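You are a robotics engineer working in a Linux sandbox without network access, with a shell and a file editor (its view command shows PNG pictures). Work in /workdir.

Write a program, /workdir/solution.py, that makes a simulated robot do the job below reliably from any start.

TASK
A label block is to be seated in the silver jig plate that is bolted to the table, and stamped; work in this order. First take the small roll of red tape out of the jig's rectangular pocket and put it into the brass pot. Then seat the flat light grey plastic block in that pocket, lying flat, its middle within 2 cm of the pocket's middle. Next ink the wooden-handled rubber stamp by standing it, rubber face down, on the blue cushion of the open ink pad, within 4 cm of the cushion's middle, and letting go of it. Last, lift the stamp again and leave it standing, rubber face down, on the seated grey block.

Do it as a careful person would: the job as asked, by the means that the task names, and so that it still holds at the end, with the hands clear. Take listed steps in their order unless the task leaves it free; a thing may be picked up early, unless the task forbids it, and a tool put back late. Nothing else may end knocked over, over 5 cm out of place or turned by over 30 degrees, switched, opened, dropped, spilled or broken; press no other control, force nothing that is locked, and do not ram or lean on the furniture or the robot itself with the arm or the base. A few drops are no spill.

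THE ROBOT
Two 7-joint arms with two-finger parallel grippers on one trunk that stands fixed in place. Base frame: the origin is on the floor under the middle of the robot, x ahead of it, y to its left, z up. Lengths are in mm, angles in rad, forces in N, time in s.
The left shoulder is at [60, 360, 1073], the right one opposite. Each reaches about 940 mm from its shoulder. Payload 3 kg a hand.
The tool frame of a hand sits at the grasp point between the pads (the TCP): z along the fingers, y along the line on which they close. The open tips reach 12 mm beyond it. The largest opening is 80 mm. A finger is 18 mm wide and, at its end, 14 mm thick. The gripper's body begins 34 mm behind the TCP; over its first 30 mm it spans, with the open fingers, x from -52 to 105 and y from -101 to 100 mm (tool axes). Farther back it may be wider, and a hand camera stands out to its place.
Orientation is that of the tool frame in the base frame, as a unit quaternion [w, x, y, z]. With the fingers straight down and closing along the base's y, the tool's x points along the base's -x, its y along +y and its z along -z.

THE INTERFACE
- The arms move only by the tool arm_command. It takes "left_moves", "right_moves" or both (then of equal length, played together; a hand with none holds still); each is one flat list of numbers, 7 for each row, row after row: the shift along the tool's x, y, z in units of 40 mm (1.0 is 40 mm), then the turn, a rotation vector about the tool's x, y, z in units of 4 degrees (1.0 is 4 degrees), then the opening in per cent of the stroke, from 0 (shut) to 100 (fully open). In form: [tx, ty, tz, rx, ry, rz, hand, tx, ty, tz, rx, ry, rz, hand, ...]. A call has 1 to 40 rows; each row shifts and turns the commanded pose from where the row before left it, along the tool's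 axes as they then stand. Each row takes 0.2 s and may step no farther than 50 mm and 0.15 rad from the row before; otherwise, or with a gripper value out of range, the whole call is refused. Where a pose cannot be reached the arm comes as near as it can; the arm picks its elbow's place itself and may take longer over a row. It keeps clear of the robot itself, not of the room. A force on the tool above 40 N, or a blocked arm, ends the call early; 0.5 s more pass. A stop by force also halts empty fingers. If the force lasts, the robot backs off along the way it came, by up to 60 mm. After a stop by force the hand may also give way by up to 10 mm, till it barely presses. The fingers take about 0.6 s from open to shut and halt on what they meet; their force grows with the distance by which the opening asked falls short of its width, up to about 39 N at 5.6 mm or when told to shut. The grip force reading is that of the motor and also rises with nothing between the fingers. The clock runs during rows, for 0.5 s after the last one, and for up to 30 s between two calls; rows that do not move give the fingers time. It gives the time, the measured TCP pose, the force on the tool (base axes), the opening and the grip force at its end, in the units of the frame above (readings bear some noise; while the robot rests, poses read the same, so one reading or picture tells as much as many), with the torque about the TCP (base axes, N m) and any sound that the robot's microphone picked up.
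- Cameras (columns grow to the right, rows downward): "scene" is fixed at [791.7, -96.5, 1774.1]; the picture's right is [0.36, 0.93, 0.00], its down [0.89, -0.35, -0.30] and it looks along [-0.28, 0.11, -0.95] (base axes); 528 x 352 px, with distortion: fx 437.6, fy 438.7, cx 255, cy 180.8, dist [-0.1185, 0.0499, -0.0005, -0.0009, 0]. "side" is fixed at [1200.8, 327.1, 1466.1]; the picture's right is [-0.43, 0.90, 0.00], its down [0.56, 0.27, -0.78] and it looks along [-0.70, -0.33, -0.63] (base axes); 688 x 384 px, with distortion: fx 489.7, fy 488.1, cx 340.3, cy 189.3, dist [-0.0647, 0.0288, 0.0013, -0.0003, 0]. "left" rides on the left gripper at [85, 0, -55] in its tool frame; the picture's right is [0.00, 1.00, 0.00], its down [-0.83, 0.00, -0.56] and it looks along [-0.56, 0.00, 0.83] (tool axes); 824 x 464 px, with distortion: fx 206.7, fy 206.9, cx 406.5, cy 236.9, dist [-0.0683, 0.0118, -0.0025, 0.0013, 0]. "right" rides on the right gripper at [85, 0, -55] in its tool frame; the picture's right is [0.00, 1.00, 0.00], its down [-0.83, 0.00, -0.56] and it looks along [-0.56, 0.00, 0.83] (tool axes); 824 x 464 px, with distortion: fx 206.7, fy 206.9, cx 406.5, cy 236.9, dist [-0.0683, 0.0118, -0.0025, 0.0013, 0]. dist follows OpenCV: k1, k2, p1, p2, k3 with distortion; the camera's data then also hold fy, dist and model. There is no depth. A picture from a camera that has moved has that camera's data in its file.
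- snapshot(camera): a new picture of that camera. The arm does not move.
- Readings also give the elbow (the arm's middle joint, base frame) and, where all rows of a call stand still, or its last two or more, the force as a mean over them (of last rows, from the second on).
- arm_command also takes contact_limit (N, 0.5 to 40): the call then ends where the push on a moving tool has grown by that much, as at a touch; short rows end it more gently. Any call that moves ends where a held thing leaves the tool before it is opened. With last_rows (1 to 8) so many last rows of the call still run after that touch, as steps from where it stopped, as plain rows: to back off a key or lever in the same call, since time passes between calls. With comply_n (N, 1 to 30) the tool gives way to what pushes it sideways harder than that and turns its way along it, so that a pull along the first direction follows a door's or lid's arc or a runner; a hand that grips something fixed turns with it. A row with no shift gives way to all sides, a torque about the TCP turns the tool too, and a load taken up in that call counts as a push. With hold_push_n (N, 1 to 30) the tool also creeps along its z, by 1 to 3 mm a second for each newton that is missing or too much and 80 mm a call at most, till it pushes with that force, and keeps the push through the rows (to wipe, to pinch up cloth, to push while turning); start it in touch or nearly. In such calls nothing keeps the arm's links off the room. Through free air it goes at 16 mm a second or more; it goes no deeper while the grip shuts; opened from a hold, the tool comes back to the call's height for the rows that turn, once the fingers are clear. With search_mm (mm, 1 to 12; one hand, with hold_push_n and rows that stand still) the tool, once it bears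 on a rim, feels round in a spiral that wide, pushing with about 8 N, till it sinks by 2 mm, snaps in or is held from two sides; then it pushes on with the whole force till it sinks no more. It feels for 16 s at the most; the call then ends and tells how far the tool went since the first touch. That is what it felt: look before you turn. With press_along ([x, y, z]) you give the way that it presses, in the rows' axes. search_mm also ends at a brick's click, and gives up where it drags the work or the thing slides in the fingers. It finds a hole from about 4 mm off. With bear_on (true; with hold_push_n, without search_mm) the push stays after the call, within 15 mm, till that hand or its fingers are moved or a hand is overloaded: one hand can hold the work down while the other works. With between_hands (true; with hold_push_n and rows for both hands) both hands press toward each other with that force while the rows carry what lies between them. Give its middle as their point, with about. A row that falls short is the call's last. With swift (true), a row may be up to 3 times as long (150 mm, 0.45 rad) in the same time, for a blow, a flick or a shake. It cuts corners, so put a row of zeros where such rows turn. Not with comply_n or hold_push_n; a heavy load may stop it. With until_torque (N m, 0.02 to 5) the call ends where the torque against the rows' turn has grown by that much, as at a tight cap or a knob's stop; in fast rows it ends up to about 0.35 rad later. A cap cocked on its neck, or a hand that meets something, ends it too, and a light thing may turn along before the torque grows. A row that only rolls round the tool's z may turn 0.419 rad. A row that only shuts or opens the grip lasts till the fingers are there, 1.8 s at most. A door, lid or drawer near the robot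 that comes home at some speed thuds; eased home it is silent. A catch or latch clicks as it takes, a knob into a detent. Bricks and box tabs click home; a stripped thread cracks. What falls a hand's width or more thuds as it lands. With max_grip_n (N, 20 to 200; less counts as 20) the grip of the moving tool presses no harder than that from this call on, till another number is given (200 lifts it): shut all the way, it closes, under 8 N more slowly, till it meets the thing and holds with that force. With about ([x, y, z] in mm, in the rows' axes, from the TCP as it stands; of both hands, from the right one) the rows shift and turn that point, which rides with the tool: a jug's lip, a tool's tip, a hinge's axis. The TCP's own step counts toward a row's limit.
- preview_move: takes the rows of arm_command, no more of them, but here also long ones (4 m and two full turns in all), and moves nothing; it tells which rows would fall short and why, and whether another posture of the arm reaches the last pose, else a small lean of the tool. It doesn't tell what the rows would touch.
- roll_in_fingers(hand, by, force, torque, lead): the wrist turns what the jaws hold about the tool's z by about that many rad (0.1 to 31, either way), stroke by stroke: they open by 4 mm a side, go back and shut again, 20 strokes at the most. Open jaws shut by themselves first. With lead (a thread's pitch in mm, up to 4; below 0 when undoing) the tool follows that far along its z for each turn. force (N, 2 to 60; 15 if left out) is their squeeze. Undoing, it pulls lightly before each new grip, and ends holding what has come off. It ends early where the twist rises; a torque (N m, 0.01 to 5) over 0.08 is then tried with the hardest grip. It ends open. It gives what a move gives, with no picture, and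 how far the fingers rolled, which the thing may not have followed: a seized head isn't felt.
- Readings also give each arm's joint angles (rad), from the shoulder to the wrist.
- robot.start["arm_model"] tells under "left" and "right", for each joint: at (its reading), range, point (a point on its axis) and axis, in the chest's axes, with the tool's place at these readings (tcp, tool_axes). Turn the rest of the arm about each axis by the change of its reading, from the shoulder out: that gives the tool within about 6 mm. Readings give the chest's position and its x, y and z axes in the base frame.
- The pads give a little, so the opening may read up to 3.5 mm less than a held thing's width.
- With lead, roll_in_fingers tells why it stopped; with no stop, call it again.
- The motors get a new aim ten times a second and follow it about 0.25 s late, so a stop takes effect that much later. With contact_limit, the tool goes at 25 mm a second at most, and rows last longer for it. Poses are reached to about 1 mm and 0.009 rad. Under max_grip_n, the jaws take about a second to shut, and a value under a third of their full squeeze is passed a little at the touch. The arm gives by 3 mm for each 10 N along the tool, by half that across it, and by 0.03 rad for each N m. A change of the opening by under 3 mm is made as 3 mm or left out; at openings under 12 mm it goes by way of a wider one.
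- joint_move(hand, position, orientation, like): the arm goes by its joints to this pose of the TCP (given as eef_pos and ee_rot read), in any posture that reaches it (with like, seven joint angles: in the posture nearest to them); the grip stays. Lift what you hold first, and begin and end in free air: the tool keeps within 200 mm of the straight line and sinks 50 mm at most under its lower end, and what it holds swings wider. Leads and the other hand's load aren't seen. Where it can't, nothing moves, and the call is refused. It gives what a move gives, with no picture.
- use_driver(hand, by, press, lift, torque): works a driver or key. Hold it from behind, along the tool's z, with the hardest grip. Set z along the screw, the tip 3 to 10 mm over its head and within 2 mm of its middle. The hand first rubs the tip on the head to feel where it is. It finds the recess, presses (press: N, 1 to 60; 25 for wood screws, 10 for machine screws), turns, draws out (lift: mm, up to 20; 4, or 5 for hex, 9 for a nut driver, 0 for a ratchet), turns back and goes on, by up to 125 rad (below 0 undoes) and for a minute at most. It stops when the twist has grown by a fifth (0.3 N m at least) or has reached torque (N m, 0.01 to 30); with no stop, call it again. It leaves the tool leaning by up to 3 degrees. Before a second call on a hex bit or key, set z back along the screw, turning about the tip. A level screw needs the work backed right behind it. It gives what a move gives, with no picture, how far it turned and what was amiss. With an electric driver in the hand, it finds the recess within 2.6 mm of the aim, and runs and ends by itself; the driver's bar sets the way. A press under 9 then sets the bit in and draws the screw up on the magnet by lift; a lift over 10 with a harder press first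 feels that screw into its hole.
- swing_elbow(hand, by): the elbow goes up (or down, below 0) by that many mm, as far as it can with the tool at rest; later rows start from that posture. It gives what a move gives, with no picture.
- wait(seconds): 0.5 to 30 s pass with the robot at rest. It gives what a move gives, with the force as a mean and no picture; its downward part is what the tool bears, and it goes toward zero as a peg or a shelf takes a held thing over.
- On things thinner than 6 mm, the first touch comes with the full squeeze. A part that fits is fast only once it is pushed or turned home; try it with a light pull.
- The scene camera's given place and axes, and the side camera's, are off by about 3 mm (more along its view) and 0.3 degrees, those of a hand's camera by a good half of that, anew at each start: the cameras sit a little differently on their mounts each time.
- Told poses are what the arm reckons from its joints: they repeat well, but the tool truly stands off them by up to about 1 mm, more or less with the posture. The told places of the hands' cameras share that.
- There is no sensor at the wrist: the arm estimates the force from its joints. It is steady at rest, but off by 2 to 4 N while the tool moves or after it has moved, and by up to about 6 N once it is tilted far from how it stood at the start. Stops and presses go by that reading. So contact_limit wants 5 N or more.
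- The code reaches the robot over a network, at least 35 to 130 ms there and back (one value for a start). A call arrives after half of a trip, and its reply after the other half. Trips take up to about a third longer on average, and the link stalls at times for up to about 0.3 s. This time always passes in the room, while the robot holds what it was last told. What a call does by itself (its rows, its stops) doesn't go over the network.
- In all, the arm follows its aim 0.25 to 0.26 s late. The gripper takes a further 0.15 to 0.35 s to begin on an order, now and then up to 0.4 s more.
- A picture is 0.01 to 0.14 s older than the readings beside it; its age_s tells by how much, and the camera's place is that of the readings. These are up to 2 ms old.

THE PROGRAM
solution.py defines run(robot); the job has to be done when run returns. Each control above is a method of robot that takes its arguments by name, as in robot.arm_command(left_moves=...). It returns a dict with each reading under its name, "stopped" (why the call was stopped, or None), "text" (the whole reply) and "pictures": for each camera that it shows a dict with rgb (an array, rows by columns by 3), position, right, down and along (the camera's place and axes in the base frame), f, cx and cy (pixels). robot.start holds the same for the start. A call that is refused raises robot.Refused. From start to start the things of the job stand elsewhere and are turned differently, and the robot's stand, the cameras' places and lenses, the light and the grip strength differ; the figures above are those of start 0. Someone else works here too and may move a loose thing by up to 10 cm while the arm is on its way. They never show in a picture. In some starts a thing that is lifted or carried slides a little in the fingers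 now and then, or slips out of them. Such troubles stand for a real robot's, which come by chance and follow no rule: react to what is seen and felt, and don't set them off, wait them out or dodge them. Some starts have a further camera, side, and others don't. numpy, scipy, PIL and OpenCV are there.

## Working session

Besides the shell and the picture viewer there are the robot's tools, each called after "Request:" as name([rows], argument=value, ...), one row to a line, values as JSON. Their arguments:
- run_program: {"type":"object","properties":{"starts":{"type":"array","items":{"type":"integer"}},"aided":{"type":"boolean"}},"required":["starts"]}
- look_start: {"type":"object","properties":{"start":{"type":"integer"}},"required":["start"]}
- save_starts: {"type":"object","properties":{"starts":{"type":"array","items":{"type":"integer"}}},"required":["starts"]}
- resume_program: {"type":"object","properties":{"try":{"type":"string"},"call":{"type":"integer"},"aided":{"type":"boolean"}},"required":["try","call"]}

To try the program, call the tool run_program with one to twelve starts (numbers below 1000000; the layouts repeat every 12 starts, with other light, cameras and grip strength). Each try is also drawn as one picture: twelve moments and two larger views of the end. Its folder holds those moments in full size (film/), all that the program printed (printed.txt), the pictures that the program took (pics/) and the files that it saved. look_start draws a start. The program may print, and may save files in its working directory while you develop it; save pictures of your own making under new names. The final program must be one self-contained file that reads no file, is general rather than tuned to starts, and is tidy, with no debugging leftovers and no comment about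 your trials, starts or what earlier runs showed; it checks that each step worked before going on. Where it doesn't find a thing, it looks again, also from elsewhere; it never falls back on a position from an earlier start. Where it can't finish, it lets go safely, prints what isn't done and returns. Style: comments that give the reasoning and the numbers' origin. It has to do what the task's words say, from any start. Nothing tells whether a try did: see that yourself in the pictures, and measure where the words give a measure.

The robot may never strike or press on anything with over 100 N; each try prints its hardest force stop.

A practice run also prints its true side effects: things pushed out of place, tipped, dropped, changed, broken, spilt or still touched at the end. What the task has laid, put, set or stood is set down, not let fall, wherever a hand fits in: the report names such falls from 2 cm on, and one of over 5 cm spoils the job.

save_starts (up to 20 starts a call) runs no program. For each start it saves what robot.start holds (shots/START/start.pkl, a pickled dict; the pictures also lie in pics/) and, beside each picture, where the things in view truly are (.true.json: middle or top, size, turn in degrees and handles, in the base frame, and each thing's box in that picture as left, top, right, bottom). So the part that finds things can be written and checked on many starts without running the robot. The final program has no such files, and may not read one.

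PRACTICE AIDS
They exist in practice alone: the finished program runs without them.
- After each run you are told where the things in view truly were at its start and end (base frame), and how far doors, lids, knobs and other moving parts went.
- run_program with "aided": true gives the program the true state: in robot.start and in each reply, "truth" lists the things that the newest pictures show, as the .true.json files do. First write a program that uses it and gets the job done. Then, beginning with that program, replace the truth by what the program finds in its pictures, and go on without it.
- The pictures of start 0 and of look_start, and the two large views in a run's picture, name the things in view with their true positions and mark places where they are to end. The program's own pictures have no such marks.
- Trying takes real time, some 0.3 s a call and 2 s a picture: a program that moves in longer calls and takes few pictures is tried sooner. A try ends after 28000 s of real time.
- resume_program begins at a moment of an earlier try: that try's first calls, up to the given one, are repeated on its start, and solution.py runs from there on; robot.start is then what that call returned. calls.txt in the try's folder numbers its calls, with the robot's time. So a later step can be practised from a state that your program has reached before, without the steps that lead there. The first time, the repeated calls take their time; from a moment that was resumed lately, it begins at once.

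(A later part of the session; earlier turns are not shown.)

```bash
cd /workdir; cat src/c_bench.py
```

```text
# ---------------------------------------------------------------- the bench

# In the order in which they are looked for: the later ones may rest on the earlier.
NAMES = ('pad', 'jig', 'block', 'pot', 'tape', 'stamp')
WORK_RADIUS = 1100.0  # neither arm gets farther from the robot's middle
SHIFT = 130.0         # the other worker may move a thing by 100 mm, and pictures err
CELL = 5.0            # the maps' cells
MARGIN = 9.0          # the hand's least clearance: a picture's error and the maps' coarseness
TIGHT = 1.0           # the same where nothing else works; a brush then ends the move, by touch
# The maps cover all that the arms can reach, to either side.
CORNER = np.array([-500.0, -1300.0])
GRID = np.stack(np.meshgrid(np.arange(CORNER[0], 1200, CELL), np.arange(CORNER[1], 1300, CELL),
                            [0.0], indexing='ij'), axis=-1)[:, :, 0]


def cells(points):
    """Map positions of points, as (column, row) like the pixels of a picture."""
    return ((np.asarray(points)[..., :2] - CORNER) / CELL)[..., ::-1]


def on_map(chart, points):
    index = np.round(cells(points)).astype(int)
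    return chart[np.clip(index[..., 1], 0, chart.shape[0] - 1),
                 np.clip(index[..., 0], 0, chart.shape[1] - 1)]


def footprint(parts):
    return paint(GRID.shape[:2], [cells(part) for part in parts]) > 0


def inset(mask):
    """For each cell of a mask, the distance to the nearest cell outside it."""
    return cv2.distanceTransform(mask.astype(np.uint8), cv2.DIST_L2, 5) * CELL


class Bench:
    """What is known of the bench and of the things on it."""

    def __init__(self):
        self.things = {}
        self.top = self.inside = self.bare = None
        self.fixtures = []              # (height, distance map) of all that isn't a known thing
        self.edge = self.inward = None  # a point of the front edge, and the way in from it
        self.margin = MARGIN

    # -- the top and its front edge

    @staticmethod
    def stretch(views):
        """The points of the largest stretch of the top's red-brown colour."""
        coloured = np.any([view.sample(view.table & view.seen, GRID + TABLE * UP) > 0.5
                           for view in views], axis=0)
        bare = opened(coloured, 2)
        count, labels, stats, _ = cv2.connectedComponentsWithStats(grown(bare, 8).astype(np.uint8))
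        if count < 2:
            raise Setback('the bench is not in sight')
        return GRID[bare & (labels == 1 + np.argmax(stats[1:, cv2.CC_STAT_AREA]))]

    def find_top(self, scene, others=()):
        """The top is the rectangle round that stretch.  Its front edge is taken from the scene
        camera, which is over the bench: from before it one also sees its front, in the same colour."""
        points = self.stretch([scene])
        nearest = points[np.argmin(np.linalg.norm(points, axis=1))]

        def straightness(angle):  # how much of the top lies along its front if that is the way in
            depth = points @ heading(angle)
            return np.sum(depth < np.percentile(depth, 0.1) + 15)

        self.inward = max(bearing(nearest) + np.arange(-45, 45, 0.5), key=straightness)
        frame = turn('z', self.inward)
        low, high = np.percentile(points @ frame, (0.05, 99.95), axis=0)
        self.edge = frame @ [low[0], (low[1] + high[1]) / 2, TABLE]
        self.fit_edge(scene, self.edge, (high[1] - low[1]) / 2, 25.0)
        frame = turn('z', self.inward)
        low, high = np.percentile(self.stretch([scene, *others]) @ frame, (0.05, 99.95), axis=0)
        low[0] = self.edge @ frame[:, 0]
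        self.top = footprint([(box(*(high - low)[:2], 0, 0) + (low + high) / 2) @ frame.T])
        self.inside = inset(self.top)

    def fit_edge(self, view, near, span, slack):
        """Fit the front edge to where the top's colour ends; says whether it was seen."""
        inward, left = heading(self.inward), heading(self.inward + 90)
        foot = self.edge + left * ((near - self.edge) @ left)
        along, across = np.arange(-span, span, 4.0), np.arange(-slack, slack, 0.5)
        grid = foot + along[:, None, None] * left + across[None, :, None] * inward
        colour = view.sample(view.table, grid)
        # The best place for a step from 0 to 1 in each line across the edge.
        step = np.argmin(np.cumsum(colour - 0.5, axis=1), axis=1)
        good = ((view.sample(view.seen, grid).min(axis=1) > 0.5)
                & (colour[:, :8].mean(axis=1) < 0.2) & (colour[:, -8:].mean(axis=1) > 0.8))
        if good.sum() < 20:
            return False
        points = np.column_stack([along, across[step]])[good].astype(np.float32)
        dx, dy, x, y = cv2.fitLine(points, cv2.DIST_WELSCH, 1.5, 0.001, 0.001).ravel()
        self.edge = foot + x * left + y * inward
        self.inward -= np.degrees(np.arctan(dy / dx))
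        return True

    def from_edge(self, point):
        return float((point - self.edge) @ heading(self.inward))

    # -- the things

    def tape_in_pot(self):
        tape, pot = self.things.get('tape'), self.things.get('pot')
        return bool(tape and pot and apart(tape.at, pot.at) < POT_RADIUS)

    def support(self, name, point):
        """The height of what a thing at that place would rest on."""
        height = TABLE
        jig, pad, block, pot = (self.things.get(key) for key in ('jig', 'pad', 'block', 'pot'))
        if jig and jig.covers(point, JIG):
            height += POCKET[2] if jig.covers(point, POCKET) else JIG[2]
        if pad and pad.covers(point, CUSHION):
            height = TABLE + CUSHION[2]
        if block and name != 'block' and block.covers(point, BLOCK):
            height = block.at[2] + BLOCK[2]
        if pot and name == 'tape' and apart(pot.at, point) < POT_RADIUS:
            height = TABLE + POT_FLOOR
        return height

    def settle(self, patch, thing):
        """Shift a guess till its outline is centred on the patch, resting on what is under it."""
        view, body = patch.view, np.vstack(SHAPES[thing.name]) @ thing.axes.T
        middle = (body.min(axis=0) + body.max(axis=0)) / 2
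        for _ in range(3):  # the place tells the support, and the support the place
            floor = TABLE if thing.name in ('pot', 'pad') else self.support(thing.name, thing.at + middle)
            thing.at[2] = floor - body[:, 2].min()
            outline = view.outline(thing.parts(FACES)) & patch.open
            seen, meant = [view.at_height(pixel, thing.at[2] + middle[2]) for pixel in (patch.middle, centroid(outline))]
            if outline.any() and seen is not None and meant is not None:
                thing.at += seen - meant
        return thing

    def guesses(self, patch, posture, yaws):
        """Poses of a thing in one posture whose outlines sit on the patch and are about its size."""
        name, face = patch.name, np.vstack(FACES[patch.name]) @ posture.T
        middle = (face.min(axis=0) + face.max(axis=0)) / 2
        point = patch.view.at_height(patch.middle, TABLE + middle[2] - min(face[:, 2].min(), 0.0))
        if point is None or np.hypot(*point[:2]) > WORK_RADIUS or not on_map(grown(self.top, 6), point):
            return []
        guesses = [Thing(name, point - turn('z', yaw) @ middle, turn('z', yaw) @ posture) for yaw in yaws]
        sizes = [(patch.view.outline(guess.parts(FACES)) & patch.open).sum() for guess in guesses]
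        if not 0.4 * min(sizes) < patch.mask.sum() < 2.5 * max(sizes):
            return []
        return [self.settle(patch, guess) for guess in guesses]

    def plausible(self, thing, within):
        """On the bench, not too far from where it was, and not the pot's side, which mirrors wood and red."""
        middle, known, pot = np.vstack(thing.parts(FACES)).mean(axis=0), self.things.get(thing.name), self.things.get('pot')
        return (on_map(self.top, middle) and (not known or apart(thing.at, known.at) < within)
                and (thing.name != 'stamp' or not pot or apart(middle, pot.at) > POT_RADIUS))

    def find_coloured(self, view, name, least, within):
        """The tape, pot, stamp or pad, if a pose of it overlaps a patch by at least that share."""
        level, half_turn, full_turn = np.eye(3), range(0, 180, 20), range(0, 360, 20)
        postures = {'pot': [(level, [0])], 'pad': [(level, half_turn)],
                    'tape': [(level, [0]), (turn('x', 90), half_turn)],
                    # Fallen, it lies on a long side or leans on an end and the knob.
                    'stamp': [(level, half_turn), (turn('x', 91), full_turn),
                              (turn('y', 109), full_turn)]}[name]
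        known = self.things.get(name)
        best, best_overlap = None, least
        # The tape in the pot hides much of the brass, so the two make one patch.
        for mask in patches(view, name, *['tape'] * (name == 'pot' and self.tape_in_pot())):
            patch = Patch(view, name, mask)
            if name == 'tape' and self.in_pot(patch):
                return Thing(name, self.things['pot'].at + (POT_FLOOR + TAPE_RADIUS) * UP, turn('x', 90))
            for posture, yaws in postures:
                guesses = best_overlap < 0.88 and self.guesses(patch, posture, yaws)
                if not guesses:
                    continue
                thing, overlap = patch.explain(guesses, (6.0, 6.0, 10.0) if len(yaws) > 1 else (6.0, 6.0))
                # From afar two postures can look alike: a change of posture has to be plain.
                if thing.upright != (known.upright if known else True):
                    overlap -= 0.08
                if overlap > best_overlap and patch.in_sight(thing) > least - 0.1 and self.plausible(thing, within):
                    best, best_overlap = thing, overlap
        if best and name == 'pad':
            best = max(best, Thing(name, best.at, turn('z', 180) @ best.axes), key=lambda pad: self.lid_fits(view, pad))
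        return best

    def lid_fits(self, view, pad):
        """The pad's lid is on the side where the bench is hidden, and stays there once that is known."""
        if 'pad' in self.things:
            return -abs(wrap(pad.yaw - self.things['pad'].yaw))
        lid = np.array([(x, y, 5) for x in range(-45, 50, 10) for y in range(45, 105, 10)]) @ pad.axes.T + pad.at
        return np.mean(view.sample(~view.table & ~view.colour['pot'], lid[None]) * on_map(self.top, lid))

    def in_pot(self, patch):
        """Whether the patch shows within the pot's mouth, and fills some of it."""
        pot = self.things.get('pot')
        if not pot or patch.view.depth(pot.at) < 50:
            return False
        mouth = patch.view.outline([lathe((POT_RADIUS + 3, POT_HEIGHT)) + pot.at])
        return (patch.mask & mouth).sum() > max(0.9 * patch.mask.sum(), 0.04 * mouth.sum())

    def find_plate(self, view, name):
        """The jig or the block: a pale grey rectangle of its size with the bench around it."""
        length, width, height = JIG if name == 'jig' else BLOCK
        level = GRID + (TABLE + height) * UP
        seen = (view.sample(view.seen, level) > 0.5) & self.top
        table = (view.sample(view.table, level) > 0.5) & seen
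        if table.sum() < 200:
            return None
        # Against the bench nearby the plates are twice as bright or more; glare and the pad's lid less.
        light = view.sample(view.light, level)
        total, count = [cv2.blur(values * table, (51, 51)) for values in (light, np.ones_like(light))]
        bright = light * count > 1.5 * total
        pale, table = bright & (view.sample(view.grey, level) > 0.5), table & ~bright
        others = [part for key, thing in self.things.items()
                  if key != name and key in ('jig', 'pad') for part in thing.parts()]
        seen &= ~footprint(others) & ~grown(view.sample(view.colour['tape'], level) > 0.5, 1)
        charts = [(np.where(pale, 1.0, -1.0 * table) * seen).astype(np.float32),
                  (table & seen).astype(np.float32), seen.astype(np.float32)]
        best, best_score = None, 0.0
        for yaw in range(0, 180, 6):
            face, rim = [paint((53, 53), [cells(box(length + more, width + more, 0, 0) @ turn('z', yaw).T
                                                + np.append(CORNER + 26 * CELL, 0))]).astype(np.float32)
                         for more in (-5, 25)]
            rim -= face
            filled, framed, face_seen, rim_seen = [cv2.filter2D(charts[index], -1, kernel / kernel.sum())
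                                                   for index, kernel in ((0, face), (1, rim), (2, face), (2, rim))]
            # A third of it may be hidden or overhang; what shows has to be right.
            score = (filled + 0.7 * framed) * ((face_seen > 0.55) & (filled > 0.85 * face_seen) & (framed > 0.42 * rim_seen))
            cell = np.unravel_index(np.argmax(score), score.shape)
            if score[cell] > best_score:
                best, best_score = Thing(name, GRID[cell] + TABLE * UP, turn('z', yaw)), score[cell]
        return best and fit_plate(view, best)

    def find_on_jig(self, view):
        """The block on the jig, grey on grey, seen from straight above: the rectangle of its size
        with the most edges along its sides and the fewest within.  The empty pocket looks much
        the same, so only a touch tells that the block is there."""
        jig, best, best_score = self.things['jig'], None, -np.inf
        span = np.arange(-150.0, 151.0)  # a millimetre apart, midway between its heights when seated and not
        square = np.stack(np.meshgrid(span, span, [BLOCK[2] + (POCKET[2] + JIG[2]) / 2], indexing='ij'), axis=-1)[:, :, 0]
        sides = [np.full((int(across) + 1, int(along) - 8), -3 / across / along, np.float32)
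                 for across, along in (BLOCK[:2], BLOCK[1::-1])]
        for kernel in sides:
            kernel[:5] = kernel[-5:] = 0
            kernel[[0, -1]] = 0.5 / kernel.shape[1]
        over_jig = np.abs(span) < 70
        for yaw in jig.yaw + np.arange(0, 180, 1.5):
            grid = square @ turn('z', yaw).T + jig.at
            shade = cv2.GaussianBlur(view.sample(np.log(view.light + 4), grid), (0, 0), 0.8)
            # A faint edge counts nearly as much as a stark one, such as the jig's own outline.
            along, across = [np.tanh(np.abs(slope) / 0.015) for slope in np.gradient(shade)]
            score = cv2.filter2D(along, -1, sides[0]) + cv2.filter2D(across, -1, sides[1].T)
            score[~np.outer(over_jig, over_jig)] = -np.inf
            cell = np.unravel_index(np.argmax(score), score.shape)
            if score[cell] > best_score:
                best, best_score = Thing('block', (*grid[cell][:2], TABLE + JIG[2]), turn('z', yaw), 5.0), score[cell]
        return best

    def update(self, view, wanted, others=(), within=SHIFT):
        """Take in what a picture shows near where things were; gives those of the wanted that it doesn't.

        The others are seen in passing, often aslant or half hidden, so they
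        count only where the picture is good and they have plainly moved.
        """
        missing = []
        for name in (name for name in NAMES if name in wanted or name in others):
            least, reach = (0.65, within) if name in wanted else (0.8, SHIFT)
            if name in ('jig', 'block'):
                thing = self.find_plate(view, name)
            else:
                thing = self.find_coloured(view, name, least, reach)
            if not thing or not self.plausible(thing, reach):
                missing += [name] * (name in wanted)
                continue
            thing.doubt = 2 + 4 * view.grain(thing.at)
            known = self.things.get(name)
            moved = not known or apart(thing.at, known.at) > thing.doubt + known.doubt
            if name in wanted:  # a coarse sight that agrees with a fine one doesn't replace it
                take = moved or thing.upright != known.upright or thing.doubt < max(known.doubt, 10)
            else:
                take = known and moved and thing.upright == known.upright and thing.doubt < 15
            if take:
                self.things[name] = thing
        return missing

    # -- what is in the way

    def chart_fixtures(self, views, shoulders):
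        """Heights of what else stands on the bench.

        A place is free from that height up at which a camera sees the bench
        or a known thing through it.  Stretches under 45 mm wide that hide the
        bench (ports, scratches, the cord) are flat.
        """
        known = [part for thing in self.things.values() for part in thing.parts()]
        clear = [(view, (view.table | grown(view.outline(known), 3)) & view.seen) for view in views]
        self.fixtures, standing = [], self.inside > 20
        for height in (45.0, 70.0, 95.0, 120.0):
            free = np.any([view.sample(mask, GRID + (TABLE + height) * UP) > 0.5 for view, mask in clear], axis=0)
            standing = opened(standing & ~opened(free, 2), 4)
            self.fixtures.append((TABLE + min(height + 25, TALLEST), inset(~standing)))
        # Beside the bench nothing was measured, and a cabinet stands there: keep above 1080.
        beside = ((GRID - self.edge) @ heading(self.inward) > -110) & (inset(~self.top) > 140)
        self.fixtures.append((1080.0, inset(~beside)))
        # The robot itself: each arm's column, and the beam that they stand on.
        self.fixtures += [(1140.0, inset(~footprint([lathe((80, 0)) + shoulder]))) for shoulder in shoulders]
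        self.fixtures.append((745.0, inset(~footprint([box(420, 1100, 0, 0)]))))
        self.bare = self.top & closed(views[0].sample(views[0].table & views[0].seen, GRID + TABLE * UP) > 0.5, 1)
        self.bare |= footprint(known) & self.top

    def obstacles(self, but=(), with_top=False):
        """The fixtures and all things but those named."""
        layers = self.fixtures + [(TABLE, inset(~self.top))] * with_top
        for name, thing in self.things.items():
            if name not in but:
                layers += [(part[:, 2].max(), inset(~footprint([part]))) for part in thing.parts()]
        return Obstacles(layers, self.margin)

    def all_round(self):
        """What the forearm has to keep off.  It never comes as low as the tape."""
        return self.obstacles(but=['tape'], with_top=True)

    def free_spots(self, name):
        """Bare places, 25 mm apart, that have room for the fingers and lie well in from the edges."""
        others = [part for key, thing in self.things.items() if key != name for part in thing.parts()]
        room = (inset(self.bare & ~footprint(others)) > 37 + 2 * self.margin) & (self.inside > 57 + 2 * self.margin)
        return GRID[::5, ::5][room[::5, ::5]] + TABLE * UP


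class Obstacles:
    """Upright prisms, each given by its height and a map of the distance to it."""

    def __init__(self, layers, margin):
        self.margin = margin
        self.heights = np.array([height for height, _ in layers])
        self.maps = np.stack([chart for _, chart in layers], axis=-1)

    def clearance(self, points):
        above = np.maximum(points[:, 2:] - self.heights, 0)
        return float(np.hypot(on_map(self.maps, points), above).min())

    def lift(self, points, margin):
        """By how much the points must rise to pass over all that is within the margin."""
        needed = self.heights + margin - points[:, 2:]
        return np.max(needed, where=on_map(self.maps, points) < margin, initial=-np.inf)
```

```bash
cd /workdir; cat src/d_arm.py
```

```text
# ---------------------------------------------------------------- the arms
# A hand's pose is (x, y, z, yaw, pitch, roll).  With all angles 0 the fingers
# point down and the camera is on the side toward -x.  Pitch leans the fingers
# about their closing line, above 0 with the camera under; roll tips that line.

FINGERS_DOWN = np.diag([-1.0, 1.0, -1.0])
STROKE, TIP = 80.0, 12.0
CAMERA = np.array([85.0, 0.0, -55.0])


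def pose_at(point, yaw, pitch=0.0, roll=0.0):
    return np.array([*point, yaw, pitch, roll], float)


def axes_of(pose):
    return turn('z', pose[3]) @ turn('y', -pose[4]) @ turn('x', -pose[5]) @ FINGERS_DOWN


def pose_of(point, axes):
    lean = axes @ FINGERS_DOWN
    return pose_at(point, bearing(lean[:, 0]), bearing((np.hypot(*lean[:2, 0]), lean[2, 0])),
                   -bearing((lean[2, 2], lean[2, 1])))


def shifted(pose, offset):
    return pose + [*offset, 0, 0, 0]


def placed(points, pose):
    return points @ axes_of(pose).T + pose[:3]


def between(start, end, step, angle):
    """Poses from start (left out) to end, no more than a step and an angle apart."""
    change = end - start
    count = int(np.ceil(max(np.linalg.norm(change[:3]) / step, np.linalg.norm(change[3:]) / angle, 1)))
    return [start + change * (index + 1) / count for index in range(count)]


def in_hand(thing, pose):
    axes = axes_of(pose)
    return Thing(thing.name, (thing.at - pose[:3]) @ axes, axes.T @ thing.axes)


def in_room(held, pose):
    return Thing(held.name, placed(held.at, pose), axes_of(pose) @ held.axes)


def hand_for(held, at, axes):
    """The hand's pose that brings what it holds to that place and attitude."""
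    hand = axes @ held.axes.T
    return pose_of(at - hand @ held.at, hand)


def finger_parts(gap):
    """Both fingers in the tool's frame: 14 mm thick at the tip, 27 at the root."""
    return [np.vstack([lattice((-9, 9), side * (gap / 2 + np.array([0, 14])), [TIP]),
                       lattice((-13, 13), side * (gap / 2 + np.array([0, 27])), [-34])])
            for side in (-1, 1)]


# The underside of the gripper, its box at the back, the camera, the flange's socket, and the wrist.
HAND = np.vstack([lattice((-28, 0, 28), np.linspace(-101, 101, 13), (-36, -66)),
                  lattice([-53], (-30, 0, 30), (-46, -76)),
                  lattice((55, 80, 103), (-22, 0, 22), (-54, -84)),
                  lattice((-28, 0, 28), (-92, -70, 70, 92), (-92, -115, -138)),
                  lathe((50, -105), (55, -140), (85, -175), (100, -215))])


@functools.lru_cache
def hand_points(gap):
    return np.vstack([HAND, *finger_parts(gap), *[(part[:4] + part[4:]) / 2 for part in finger_parts(gap)]])


class Chain:
    """The joints of one arm, from the robot's own model of it.

    The arm places its elbow by the least change of its joints at each step.
    Doing the same here foretells where its wrist and forearm will be.
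    """

    THICKNESS = 58.0  # the radius of the forearm and the wrist

    def __init__(self, start, side):
        model, chest = start['arm_model'][side], np.array(start['chest axes'])
        self.points = np.vstack([model['point'], model['tcp']]) @ chest + start['chest position']
        self.axes = np.array(model['axis']) @ chest
        self.tool = (np.array(model['tool_axes']) @ chest).T
        self.at = np.array(model['at'])
        self.low, self.high = np.array(model['range']).T
        # Half stretched with the fingers down: the elbow straight up, then swung out to either side.
        upright = np.array([0.0, 0.3, 0.0, 1.9, 0.0, np.pi - 2.2, (self.low[6] + self.high[6]) / 2])
        pose, self.stances = self.pose(upright), [upright]
        for swing in (0.6, -0.6, 1.2, -1.2):
            joints = upright
            for _ in range(6):
                joints = self.solve(joints + swing / 6 * np.array([1, 0, -1, 0, 0, 0, 0]), pose)
            self.stances.append(joints)

    def frames(self, joints):
        """The places of the seven joints and the TCP, the joints' axes, and the tool's."""
        turns = Rotation.from_rotvec(self.axes * (joints - self.at)[:, None]).as_matrix()
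        turns = np.array(list(itertools.accumulate(turns, np.matmul)))
        links = np.einsum('nij,nj->ni', turns, np.diff(self.points, axis=0))
        return (np.cumsum([self.points[0], *links], axis=0),
                np.einsum('nij,nj->ni', turns, self.axes), turns[-1] @ self.tool)

    def pose(self, joints):
        points, _, tool = self.frames(joints)
        return pose_of(points[7], tool)

    def clearance(self, joints, obstacles):
        """Of the forearm and the wrist, where the forearm bulges 70 mm along the sixth joint's axis."""
        points, axes, tool = self.frames(joints)
        forearm = np.linspace(points[5], points[3], 5)
        balls = np.vstack([forearm, forearm[:2] + 70 * axes[5], forearm[:2] - 70 * axes[5],
                           points[7] - 207 * tool[:, 2]])
        return obstacles.clearance(balls) - self.THICKNESS

    def solve(self, joints, pose):
        """Joint angles near these for a pose nearby, or None."""
        goal = axes_of(pose)
        for _ in range(6):
            points, axes, tool = self.frames(joints)
            error = np.append((pose[:3] - points[7]) / 1000, Rotation.from_matrix(goal @ tool.T).as_rotvec())
            if np.abs(error).max() < 0.002:
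                return joints
            rates = np.hstack([np.cross(axes, points[7] - points[:7]) / 1000, axes])
            joints = joints + rates @ np.linalg.solve(rates.T @ rates + 1e-5 * np.eye(6), error)
        return None

    def follow(self, joints, poses, obstacles, spare=0.0):
        """The joint angles at the end of a path that begins at these; None if on the way a joint
        comes to its stop or has to whip round, or a link comes too near to something.

        A plan keeps something to spare, so that it still holds from a slightly different posture.
        """
        room = min(8 + 8 * spare, self.clearance(joints, obstacles) - 3)
        low, high = self.low + 0.03 + 0.09 * spare, self.high - 0.03 - 0.09 * spare
        low, high = np.minimum(low, joints - 0.02), np.maximum(high, joints + 0.02)
        for start, end in zip(poses, poses[1:]):
            for pose in between(start, end, 40.0, 10.0):
                last, joints = joints, self.solve(joints, pose)
                if (joints is None or np.abs(joints - last).max() > 0.8 - 0.3 * spare
                        or (joints < low).any() or (joints > high).any() or self.clearance(joints, obstacles) < room):
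                    return None
        return joints


class Arm:
    """One arm: its reach, its rows and its camera."""

    def __init__(self, robot, side):
        self.robot, self.side, self.reading = robot, side, robot.start
        self.sign = 1 if side == 'left' else -1
        self.chain = Chain(robot.start, side)
        self.shoulder = self.chain.points[0]
        self.opening = STROKE
        self.held = None   # the thing in the fingers, in the tool's frame
        self.shunned = []  # poses that it has failed to get to
        self.mount = np.zeros(3)  # how far its camera sits from where it is said to, in the tool's frame

    @property
    def gap(self):
        return self.reading[self.side + '_finger_gap']

    @property
    def joints(self):
        return np.array(self.reading[self.side + '_joint angles'])

    @property
    def pose(self):
        w, x, y, z = self.reading[self.side + '_ee_rot']
        return self.wound(pose_of(self.reading[self.side + '_eef_pos'],
                                  Rotation.from_quat([x, y, z, w]).as_matrix()))

    # -- what it can do

    def twist(self, pose):
        """The last joint's turn from the middle of its range, which is 164 degrees each way."""
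        return wrap(pose[3] - bearing(pose[:3] - self.shoulder) + 45 * self.sign)

    def wound(self, pose):
        """The same pose, its yaw counted so that no move passes the last joint's stop."""
        middle = bearing(pose[:3] - self.shoulder) - 45 * self.sign
        return pose_at(pose[:3], middle + self.twist(pose), *pose[4:])

    def wrist(self, pose):
        """By the arm's model it lies 207 mm behind the TCP and 88 to the side, about toward the shoulder."""
        along = axes_of(pose)[:, 2]
        behind = pose[:3] - 207 * along
        side = self.shoulder - behind
        side -= along * (side @ along)
        return behind + 88 * side / np.linalg.norm(side)

    def slack(self, pose):
        """The reach to spare: the wrist gets from 230 to 719 mm from the shoulder."""
        distance = np.linalg.norm(self.wrist(pose) - self.shoulder)
        return min(719 - distance, distance - 230)

    def posture_for(self, poses, obstacles, spare=1.0):
        """Joint angles, aloft over the first of these poses, from which the arm gets
        down to it, through the others and up again.  Or None."""
        top = self.aloft(poses[0])
        turned = np.zeros(7)
        turned[0] = np.radians(bearing(top[:3] - self.shoulder)) * self.chain.axes[0, 2]
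        turned[6] = np.radians(self.twist(top)) * self.sign
        for stance in self.chain.stances:
            start = pose_at(self.chain.pose(stance + turned)[:3], top[3])
            joints = self.chain.follow(stance + turned, [start, top], obstacles)
            if joints is not None and self.chain.follow(
                    joints, [top, *poses, self.aloft(poses[-1])], obstacles, spare) is not None:
                return joints.tolist()
        return None

    def drift(self, path, obstacles):
        """How far the third joint, which swings the elbow out, is turned at the end of a path (rad)."""
        return abs(self.chain.follow(self.joints, [self.pose, *path], obstacles)[2])

    def aloft(self, pose):
        """A pose above this one, well within reach, from which a move by the joints is safe:
        it may sink 50 mm, the hand reaches 105 lower, and all on the bench is under 925."""
        offset = pose[:3] - 207 * axes_of(pose)[:, 2] - self.shoulder
        distance = np.hypot(*offset[:2])
        shift = (np.clip(distance, 380, 640) - distance) * heading(bearing(offset))
        return shifted(pose, shift + max(1090 - pose[2], 0) * UP)

    # -- moving

    def rows(self, poses, step, angle):
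        rows, last = [], self.pose
        for target in poses:
            for pose in between(last, target, step, angle):
                axes = axes_of(last)
                spin = Rotation.from_matrix(axes.T @ axes_of(pose)).as_rotvec(degrees=True)
                rows.append([*((pose - last)[:3] @ axes / 40), *(spin / 4), 100 * self.opening / STROKE])
                last = pose
        return rows

    def call(self, control, **arguments):
        try:
            return control(**arguments)
        except self.robot.Refused as refusal:
            raise Setback(f'the {self.side} arm refused: {refusal}') from refusal

    def fail(self, pose, reason):
        self.shunned.append(pose)
        raise Setback(f'the {self.side} arm does not get through: {reason}')

    def preview(self, path):
        """Ask the robot, which also knows its own body, before setting out."""
        rows = self.rows([*path[:-1:max(len(path) // 12, 1)], path[-1]], 300.0, 45.0)
        text = self.call(self.robot.preview_move, **{self.side + '_moves': np.ravel(rows).tolist()})['text']
        if 'fall short' in text:
            self.fail(path[-1], text)

    def send(self, rows, **options):
        """Play the rows; gives the reason if they were cut short."""
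        for first in range(0, len(rows), 40):
            moves = {self.side + '_moves': np.ravel(rows[first:first + 40]).tolist()}
            self.reading = self.call(self.robot.arm_command, **moves, **options)
            if self.reading['stopped']:
                break
        stopped = self.reading['stopped']
        if self.held and ('left the tool' in (stopped or '') or self.gap < 4):
            name, self.held = self.held.name, None
            raise Setback(f'the {name} slipped out of the fingers')
        return stopped

    def move(self, *poses, step=45.0, angle=7.0):
        """Go through the poses in free air."""
        stopped = self.send(self.rows(poses, step, angle))
        miss = self.pose - poses[-1]
        if stopped or np.linalg.norm(miss[:3]) > 8 or np.abs(wrap(miss[3:])).max() > 4:
            self.fail(poses[-1], stopped or 'it fell short')

    def feel(self, pose, force=6.0):
        """Go slowly toward a pose; says whether the hand touched something on the way."""
        stopped = self.send(self.rows([pose], 4.0, 2.0), contact_limit=force)
        if stopped and 'blocked' in stopped:
            self.fail(pose, stopped)
        return bool(stopped)

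    def swing(self, pose, joints):
        """Go to a pose by the joints, into that posture."""
        x, y, z, w = Rotation.from_matrix(axes_of(pose)).as_quat().tolist()
        self.reading = self.call(self.robot.joint_move, hand=self.side, position=pose[:3].tolist(),
                                 orientation=[w, x, y, z], like=joints)
        if self.reading['stopped']:
            self.fail(pose, self.reading['stopped'])

    def set_gap(self, opening):
        self.opening = opening
        self.send([[0.0] * 6 + [100 * opening / STROKE]])

    # -- looking

    def body(self):
        """Convex parts that take in the upper arm, the forearm and the hand."""
        points, ball = self.chain.frames(self.joints)[0], lathe((55, -55), (80, 0), (55, 55))
        behind = points[7] - 150 * axes_of(self.pose)[:, 2]
        return ([np.vstack([ball + start, ball + end]) for start, end in
                 ((points[0], points[3]), (points[3], points[5]), (points[5], behind))]
                + [placed(hand_points(round(self.gap)), self.pose)])

    def view(self):
        """A picture from the hand's camera, in which the hand itself counts as unseen."""
        picture = dict(self.robot.snapshot(camera=self.side)['pictures'][self.side])
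        picture['position'] = picture['position'] + axes_of(self.pose) @ self.mount
        own = finger_parts(self.gap) + [lattice((-28, 15), (-101, 101), (-34, -50))]
        return View(picture, [placed(part, self.pose) for part in own])

    def calibrate(self):
        """The camera sits up to 5 mm off its told place.  Find that from the open fingers: each black
        pad meets its pale finger 9.6 mm behind its face, along a side and then across its root."""
        corners = np.array([(9, 9.3, TIP), (9, 9.6, -3.7), (-9, 9.8, -3.7)]) + (0, self.gap / 2, 0)
        seam = np.vstack([np.linspace(start, end, 12)[2:-2] for start, end in zip(corners, corners[1:])])
        pale, black = [np.vstack([seam + (0, more, 0), (seam + (0, more, 0)) * (1, -1, 1)]) for more in (1, -1)]
        view, best = self.view(), np.zeros(3)
        for steps in (np.arange(-7.0, 7.5), np.arange(-1.0, 1.1, 0.2)):
            shifts = best + lattice(steps, steps, steps)
            outside, inside = [view.sample(view.light, placed(points - shifts[:, None], self.pose))
                               for points in (pale, black)]
            best = shifts[np.argmax((outside - inside).sum(axis=1))]
        self.mount += best

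    def check_hold(self, view):
        """See how the tape or the stamp lies in the fingers now: between the flat
        pads it can slide two ways and turn about the closing line."""
        pose, held = self.pose, self.held
        expected = view.outline(in_room(held, pose).parts())
        masks = [mask for mask in patches(view, held.name) if (mask & expected).any()]
        if not masks:
            return
        patch = Patch(view, held.name, max(masks, key=lambda mask: (mask & expected).sum()))

        def posed(change):
            out, aside, tilt = np.append(change, (0, 0))[:3]
            return in_room(Thing(held.name, turn('y', tilt) @ held.at + [aside, 0, out], turn('y', tilt) @ held.axes), pose)

        # Held by its faces the tape shows only its rim, which tells no more than how far it has slid out.
        by_faces = held.name == 'tape' and abs(held.axes[1, 2]) > 0.9
        thing, _ = fit(view, patch.weight, posed, np.array([3.0] if by_faces else [3.0, 3.0, 8.0]))
        # The grip is known to 2 mm, as well as this fit, so only a plainly better pose replaces it.
        # Glare can hide a part of the thing, so some of it has to show where it was not expected.
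        stray = (patch.mask & ~grown(expected, 3)).sum() / patch.mask.sum()
        if stray > 0.005 and patch.overlap(thing) > max(patch.overlap(in_room(held, pose)) + 0.05, 0.87):
            self.held = in_hand(thing, pose)
```

```bash
cd /workdir; cat src/e_plan.py
```

```text
# ---------------------------------------------------------------- planning

HOVER = 60.0  # the hand looks once more from this far above a grip


def cost_of(option):
    return option[0]


def strain(arm, pose, points, obstacles):
    """How awkward a pose is, or None where it is out of reach or in something's way."""
    slack, twist = min(arm.slack(pose), arm.slack(shifted(pose, HOVER * UP))), abs(arm.twist(pose))
    if slack < 5 or twist > 152:
        return None
    wrist = arm.wrist(pose)  # with its bulge it takes 80 mm
    clearance = min(obstacles.clearance(placed(points, pose)),
                    obstacles.clearance(wrist[None]) - 80, wrist[2] - TABLE - 80)
    failures = sum(apart(pose, other) < 40 and np.abs(wrap(pose - other)[3:]).max() < 25 for other in arm.shunned)
    if clearance < obstacles.margin or failures > 2:
        return None
    return max(35 - slack, 0) + 1.5 * max(30 - clearance, 0) + 0.3 * max(twist - 110, 0) + 60 * failures


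def effort(start, end):
    """The cost of a move, on the scale of `strain`."""
    change = np.abs(end - start)
    return 0.02 * np.linalg.norm(change[:3]) + 0.05 * change[3] + 0.1 * change[4:].sum()


def ranked(arm, start, options, gap, obstacles, spread=15.0):
    """The possible ones of (cost, pose, note), cheapest first, with the move from
    start and their strain added; those dearer than the best by the spread are left out."""
    options = [(cost, arm.wound(pose), note) for cost, pose, note in options]
    options = sorted(((cost + effort(start, pose), pose, note) for cost, pose, note in options), key=cost_of)
    result, best = [], np.inf
    for cost, pose, note in options:
        if cost > best + spread:
            break
        extra = strain(arm, pose, hand_points(gap), obstacles)
        if extra is not None:
            result.append((cost + extra, pose, note))
            best = min(best, cost + extra)
    return sorted(result, key=cost_of)


def taut(heights):
    """The lowest string that passes over all these heights."""
    heights, index = np.array(heights), np.arange(len(heights))
    for first, last in itertools.combinations(index, 2):
        span = index[first:last + 1]
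        heights[span] = np.maximum(heights[span], np.interp(span, (first, last), heights[[first, last]]))
    return heights


def paths(arm, bench, goal):
    """Ways to a pose over or round what stands between, the best first.

    A load is carried low, so that it takes no harm if it slips, and over the bench.
    """
    start, held, points = arm.pose, arm.held, hand_points(round(arm.gap))
    obstacles = bench.obstacles(but=[held.name] if held else [], with_top=True)
    margin, detours = 25.0, [0]
    if held:
        points = np.vstack([points, *held.parts()])
        margin, detours = 15.0, [0, 50, -50, 100, -100, 160, -160]
    across = heading(bearing(goal - start) + 90)
    found = []
    for detour in detours:
        via = shifted((start + goal) / 2, detour * across)
        if detour and on_map(bench.inside, placed(held.at, via)) < 50:
            continue
        path = np.array([start, *between(start, via, 25.0, 7.0), *between(via, goal, 25.0, 7.0)])
        needed = np.array([pose[2] + obstacles.lift(placed(points, pose), margin) for pose in path])
        needed = np.max([needed, np.append(needed[1:], 0), np.append(0, needed[:-1])], axis=0)
        needed[[0, -1]] = np.maximum(needed[[0, -1]], (start[2], goal[2]))
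        path[:, 2] = taut(np.maximum(needed, TABLE))
        found.append((3 * path[:, 2].mean() + 0.4 * (apart(start, via) + apart(via, goal)), [*path, goal]))
    return [path for _, path in sorted(found, key=cost_of)]


def route(arm, bench, poses, spare=0.0):
    """The best way to the first of these poses that the arm can take from its present
    posture, so that it also gets through the others and up again.  Or None."""
    obstacles, beyond = bench.all_round(), [*poses[1:], arm.aloft(poses[-1])]
    return next((path for path in paths(arm, bench, poses[0])
                 if arm.chain.follow(arm.joints, [arm.pose, *path, *beyond], obstacles, spare) is not None), None)


YAWS = range(0, 360, 15)


def tips_below(pitch):
    """How far the fingers' lowest corners are under the TCP."""
    return TIP * math.cos(math.radians(pitch)) + 9 * math.sin(math.radians(abs(pitch)))


# Each of these yields (cost, the hand's pose, the thing as it would lie in the hand).


def grip_about(thing, point, yaw, pitch, depth):
    """A grip with the pads about a point and the fingers' lowest corners that deep under it."""
    pose = pose_at(point + (tips_below(pitch) - depth) * UP - 0.1 * pitch * heading(yaw), yaw, pitch)
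    return pose, in_hand(thing, pose)


def grips_on_flat_tape(tape):
    """From outside, leaning by 30 degrees, so that a quarter turn stands it on edge with
    the hand still off the bench.  The fingers' lowest corners stay 6 mm above its underside."""
    for yaw in YAWS:
        yield 0.0, *grip_about(Thing('tape', tape.at, turn('z', yaw)), tape.at, yaw, 30, 3.0)


def grips_on_standing_tape(tape):
    """By its faces, near the top of its wall: so it reaches the pot's floor while the
    gripper's body is still above the rim.  The ring is round, so any lean gives the same hold."""
    held = Thing('tape', (0, 0, 26), turn('x', 90))
    for side, pitch in itertools.product((90, -90), (0, 15, -15, 30, -30)):
        pose = pose_at(tape.at, bearing(tape.axes[:, 2]) + side, pitch)
        yield 0.2 * abs(pitch), shifted(pose, -axes_of(pose) @ held.at), held


def grips_on_standing_stamp(stamp):
    """By the round knob, from any side; leaning the hand adds up to 105 mm of reach."""
    for yaw, pitch in itertools.product(YAWS, (0, 15, -15, 30, -30, 45, -45, -55)):
        pose = pose_at(stamp.at + (KNOB - 2) * UP, yaw, pitch)
        yield 0.3 * abs(pitch), pose, in_hand(stamp, pose)


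def grips_on_lying_stamp(stamp):
    """By the knob, from its end, leaning so that a quarter turn stands it up."""
    for (side, pitch), skew in itertools.product(((0, -35), (0, -45), (0, -55), (180, 35)), (0, 20, -20)):
        yaw = bearing(stamp.axes[:, 2]) + side + skew
        yield 0.5 * (abs(pitch + 45) + abs(skew)), *grip_about(stamp, stamp.at + KNOB * stamp.axes[:, 2], yaw, pitch, 9.0)


def grips_anyhow(thing):
    """Any hold that will do to carry the tape or the fallen stamp out of a bad place, lying as it lies."""
    point, yaws, depth = thing.at, bearing(thing.axes[:, 2]) + np.array([0, 180]), 9.0
    if thing.name == 'stamp':
        point, yaws = point + KNOB * thing.axes[:, 2], np.add.outer(yaws, (0, 20, -20)).ravel()
    elif thing.upright:
        yaws, depth = YAWS, 3.0
    for yaw, pitch in itertools.product(yaws, (30, 15, 0, -15, -30, -45)):
        yield 0.2 * abs(pitch), *grip_about(thing, point, yaw, pitch, depth)


# Each of these yields (cost, the hand's pose with the thing set down, None).

def places_on_edge(held, spots):
    """The tape on edge.  The closing line stays level, and a tilt in the fingers is undone."""
    tilt = np.degrees(np.arctan2(-held.axes[0, 2], -held.axes[2, 2]))  # 30 as gripped flat
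    pitches = [wrap(tilt - 90, 180)] if abs(held.axes[1, 2]) < 0.5 else [0, 15, 30]
    for (cost, spot), yaw, pitch in itertools.product(spots, range(0, 360, 30), pitches):
        pose = pose_at(spot + TAPE_RADIUS * UP, yaw, max(pitch, -64))
        yield cost + 0.2 * max(pitch, 0), shifted(pose, -axes_of(pose) @ held.at), None


def places_in_pot(held, pot):
    """The fingers' roots have 5 mm of room in the mouth, so the hand may lean but little."""
    for yaw, pitch in itertools.product(YAWS, (0, 6, -6, 12, -12)):
        pose = pose_at(pot.at + (POT_FLOOR + TAPE_RADIUS) * UP, yaw, pitch)
        yield 2.0 * abs(pitch), shifted(pose, -axes_of(pose) @ held.at), None


def places_on_face(held, base, size):
    """The stamp on the cushion or the block, its whole rubber 4 mm in from the face's edges."""
    top = base.at + size[2] * UP
    for angle in (0, 10, -10, 20, -20, 30, -30, 45, -45, 60, -60, 90):
        reach = np.abs(turn('z', angle)[:2, :2]) @ (31, 16)
        room = np.array(size[:2]) / 2 - reach - 4
        if room.min() < 0:
            continue
        for flip, along, across in itertools.product((0, 180), (0, 1, -1), (0, 1, -1)):
            offset = np.minimum(room, (18, 10)) * (along, across)
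            at = top + base.axes @ [*offset, 0]
            yield (0.25 * abs(angle) + 1.2 * np.linalg.norm(offset),
                   hand_for(held, at, turn('z', base.yaw + angle + flip)), None)


def places_on_bench(held, spots):
    for (cost, spot), yaw in itertools.product(spots, range(0, 360, 30)):
        yield cost, hand_for(held, spot, turn('z', yaw)), None


def places_like(held, rests):
    for cost, rest in rests:
        yield cost, hand_for(held, rest.at, rest.axes), None


def views_from_above(point):
    """The camera at a point; straight under it, it sees no side faces of what lies there.
    It looks 34 degrees toward the fingers, so the hand leans the other way."""
    for yaw in range(0, 360, 30):
        pose = pose_at(point, yaw, -18)
        yield 0.0, shifted(pose, -axes_of(pose) @ CAMERA), None


def presses_on(block, spot, angles):
    """Both fingertips on the block about a spot, as far apart as it has room for."""
    for angle, pitch in itertools.product(angles, (0, 15, 30)):
        room = np.array(BLOCK[:2]) / 2 - np.abs(spot) - 12
        gap = min(2 * np.min(room / np.maximum(np.abs(heading(angle + 90)[:2]), 0.01)) - 14, 72)
        at = block.at + block.axes @ [*spot, 0] + (BLOCK[2] + tips_below(pitch)) * UP
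        yield 0.2 * (72 - gap) + 0.5 * pitch, pose_at(at, block.yaw + angle, pitch), round(gap)


class Scoop:
    """The hand as it holds the block by its faces.

    Its fingers point along a heading and slope down; `side` says whether its
    camera is to their left (1) or their right (-1).
    """

    OVERHANG = 26.0  # of the block's 80 mm: its middle stays 14 mm on the bench
    BITE = 19.0      # how far the lower finger reaches under it, 7 mm short of the bench

    def __init__(self, arm, side, forward, slope):
        self.arm, self.side, self.forward = arm, side, heading(forward)
        self.angles = (forward - 90 * side, 0.0, -(90 - slope) * side)
        self.along = self.forward * np.cos(np.radians(slope)) - UP * np.sin(np.radians(slope))
        self.above = self.forward * np.sin(np.radians(slope)) + UP * np.cos(np.radians(slope))

    def with_tip(self, point, gap):
        """The pose that has the lower fingertip's inner edge at a point."""
        return self.arm.wound(pose_at(point - TIP * self.along + gap / 2 * self.above, *self.angles))

    def with_far_edge(self, point):
        """The pose that has the held block's lower far edge at a point."""
        return self.with_tip(point - (BLOCK[1] - self.BITE) * self.along, BLOCK[2])

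    def taking(self, middle):
        """The way to a block at the edge with the jaws 40 mm open: down beside the bench, in
        with the lower tip 14 mm under the block, up till that tips it, and away with it."""
        far_edge = middle + BLOCK[1] / 2 * self.forward
        under = self.with_tip(far_edge - (BLOCK[1] - self.BITE) * self.forward - 14 * UP, 40.0)
        before, grip = shifted(under, -35 * self.along), self.with_far_edge(far_edge)
        return [shifted(before, 50 * UP - 10 * self.forward), shifted(before, -10 * self.forward), before,
                under, grip, shifted(grip, 25 * UP + 30 * self.forward)]

    def laying(self, middle):
        """The way to lay the block: down on its far edge; then, with the jaws 48 mm open, the
        lower fingertip lets the near edge down along an arc, and is drawn out from under it."""
        far_edge = middle + BLOCK[1] / 2 * self.forward
        down = self.with_far_edge(far_edge)
        arc = [self.with_tip(far_edge + reach * (np.sin(slope) * UP - np.cos(slope) * self.forward), 48.0)
               for slope, reach in zip(np.radians([30, 20, 13, 11]), (66, 70, 74, 78))]
        return [shifted(down, 25 * UP), down, *arc, shifted(arc[-1], -18 * self.forward),
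                shifted(arc[-1], 60 * UP - 28 * self.forward)]


def grip_width(held):
    if held.name == 'tape':
        return TAPE_WIDTH if abs(held.axes[1, 2]) > 0.5 else 2 * TAPE_RADIUS
    return 30.0 if held.name == 'stamp' else BLOCK[2]


def opening_for(held):
    """The opening with which the fingers come to a thing and leave it."""
    return min(grip_width(held) + 30, STROKE)
```

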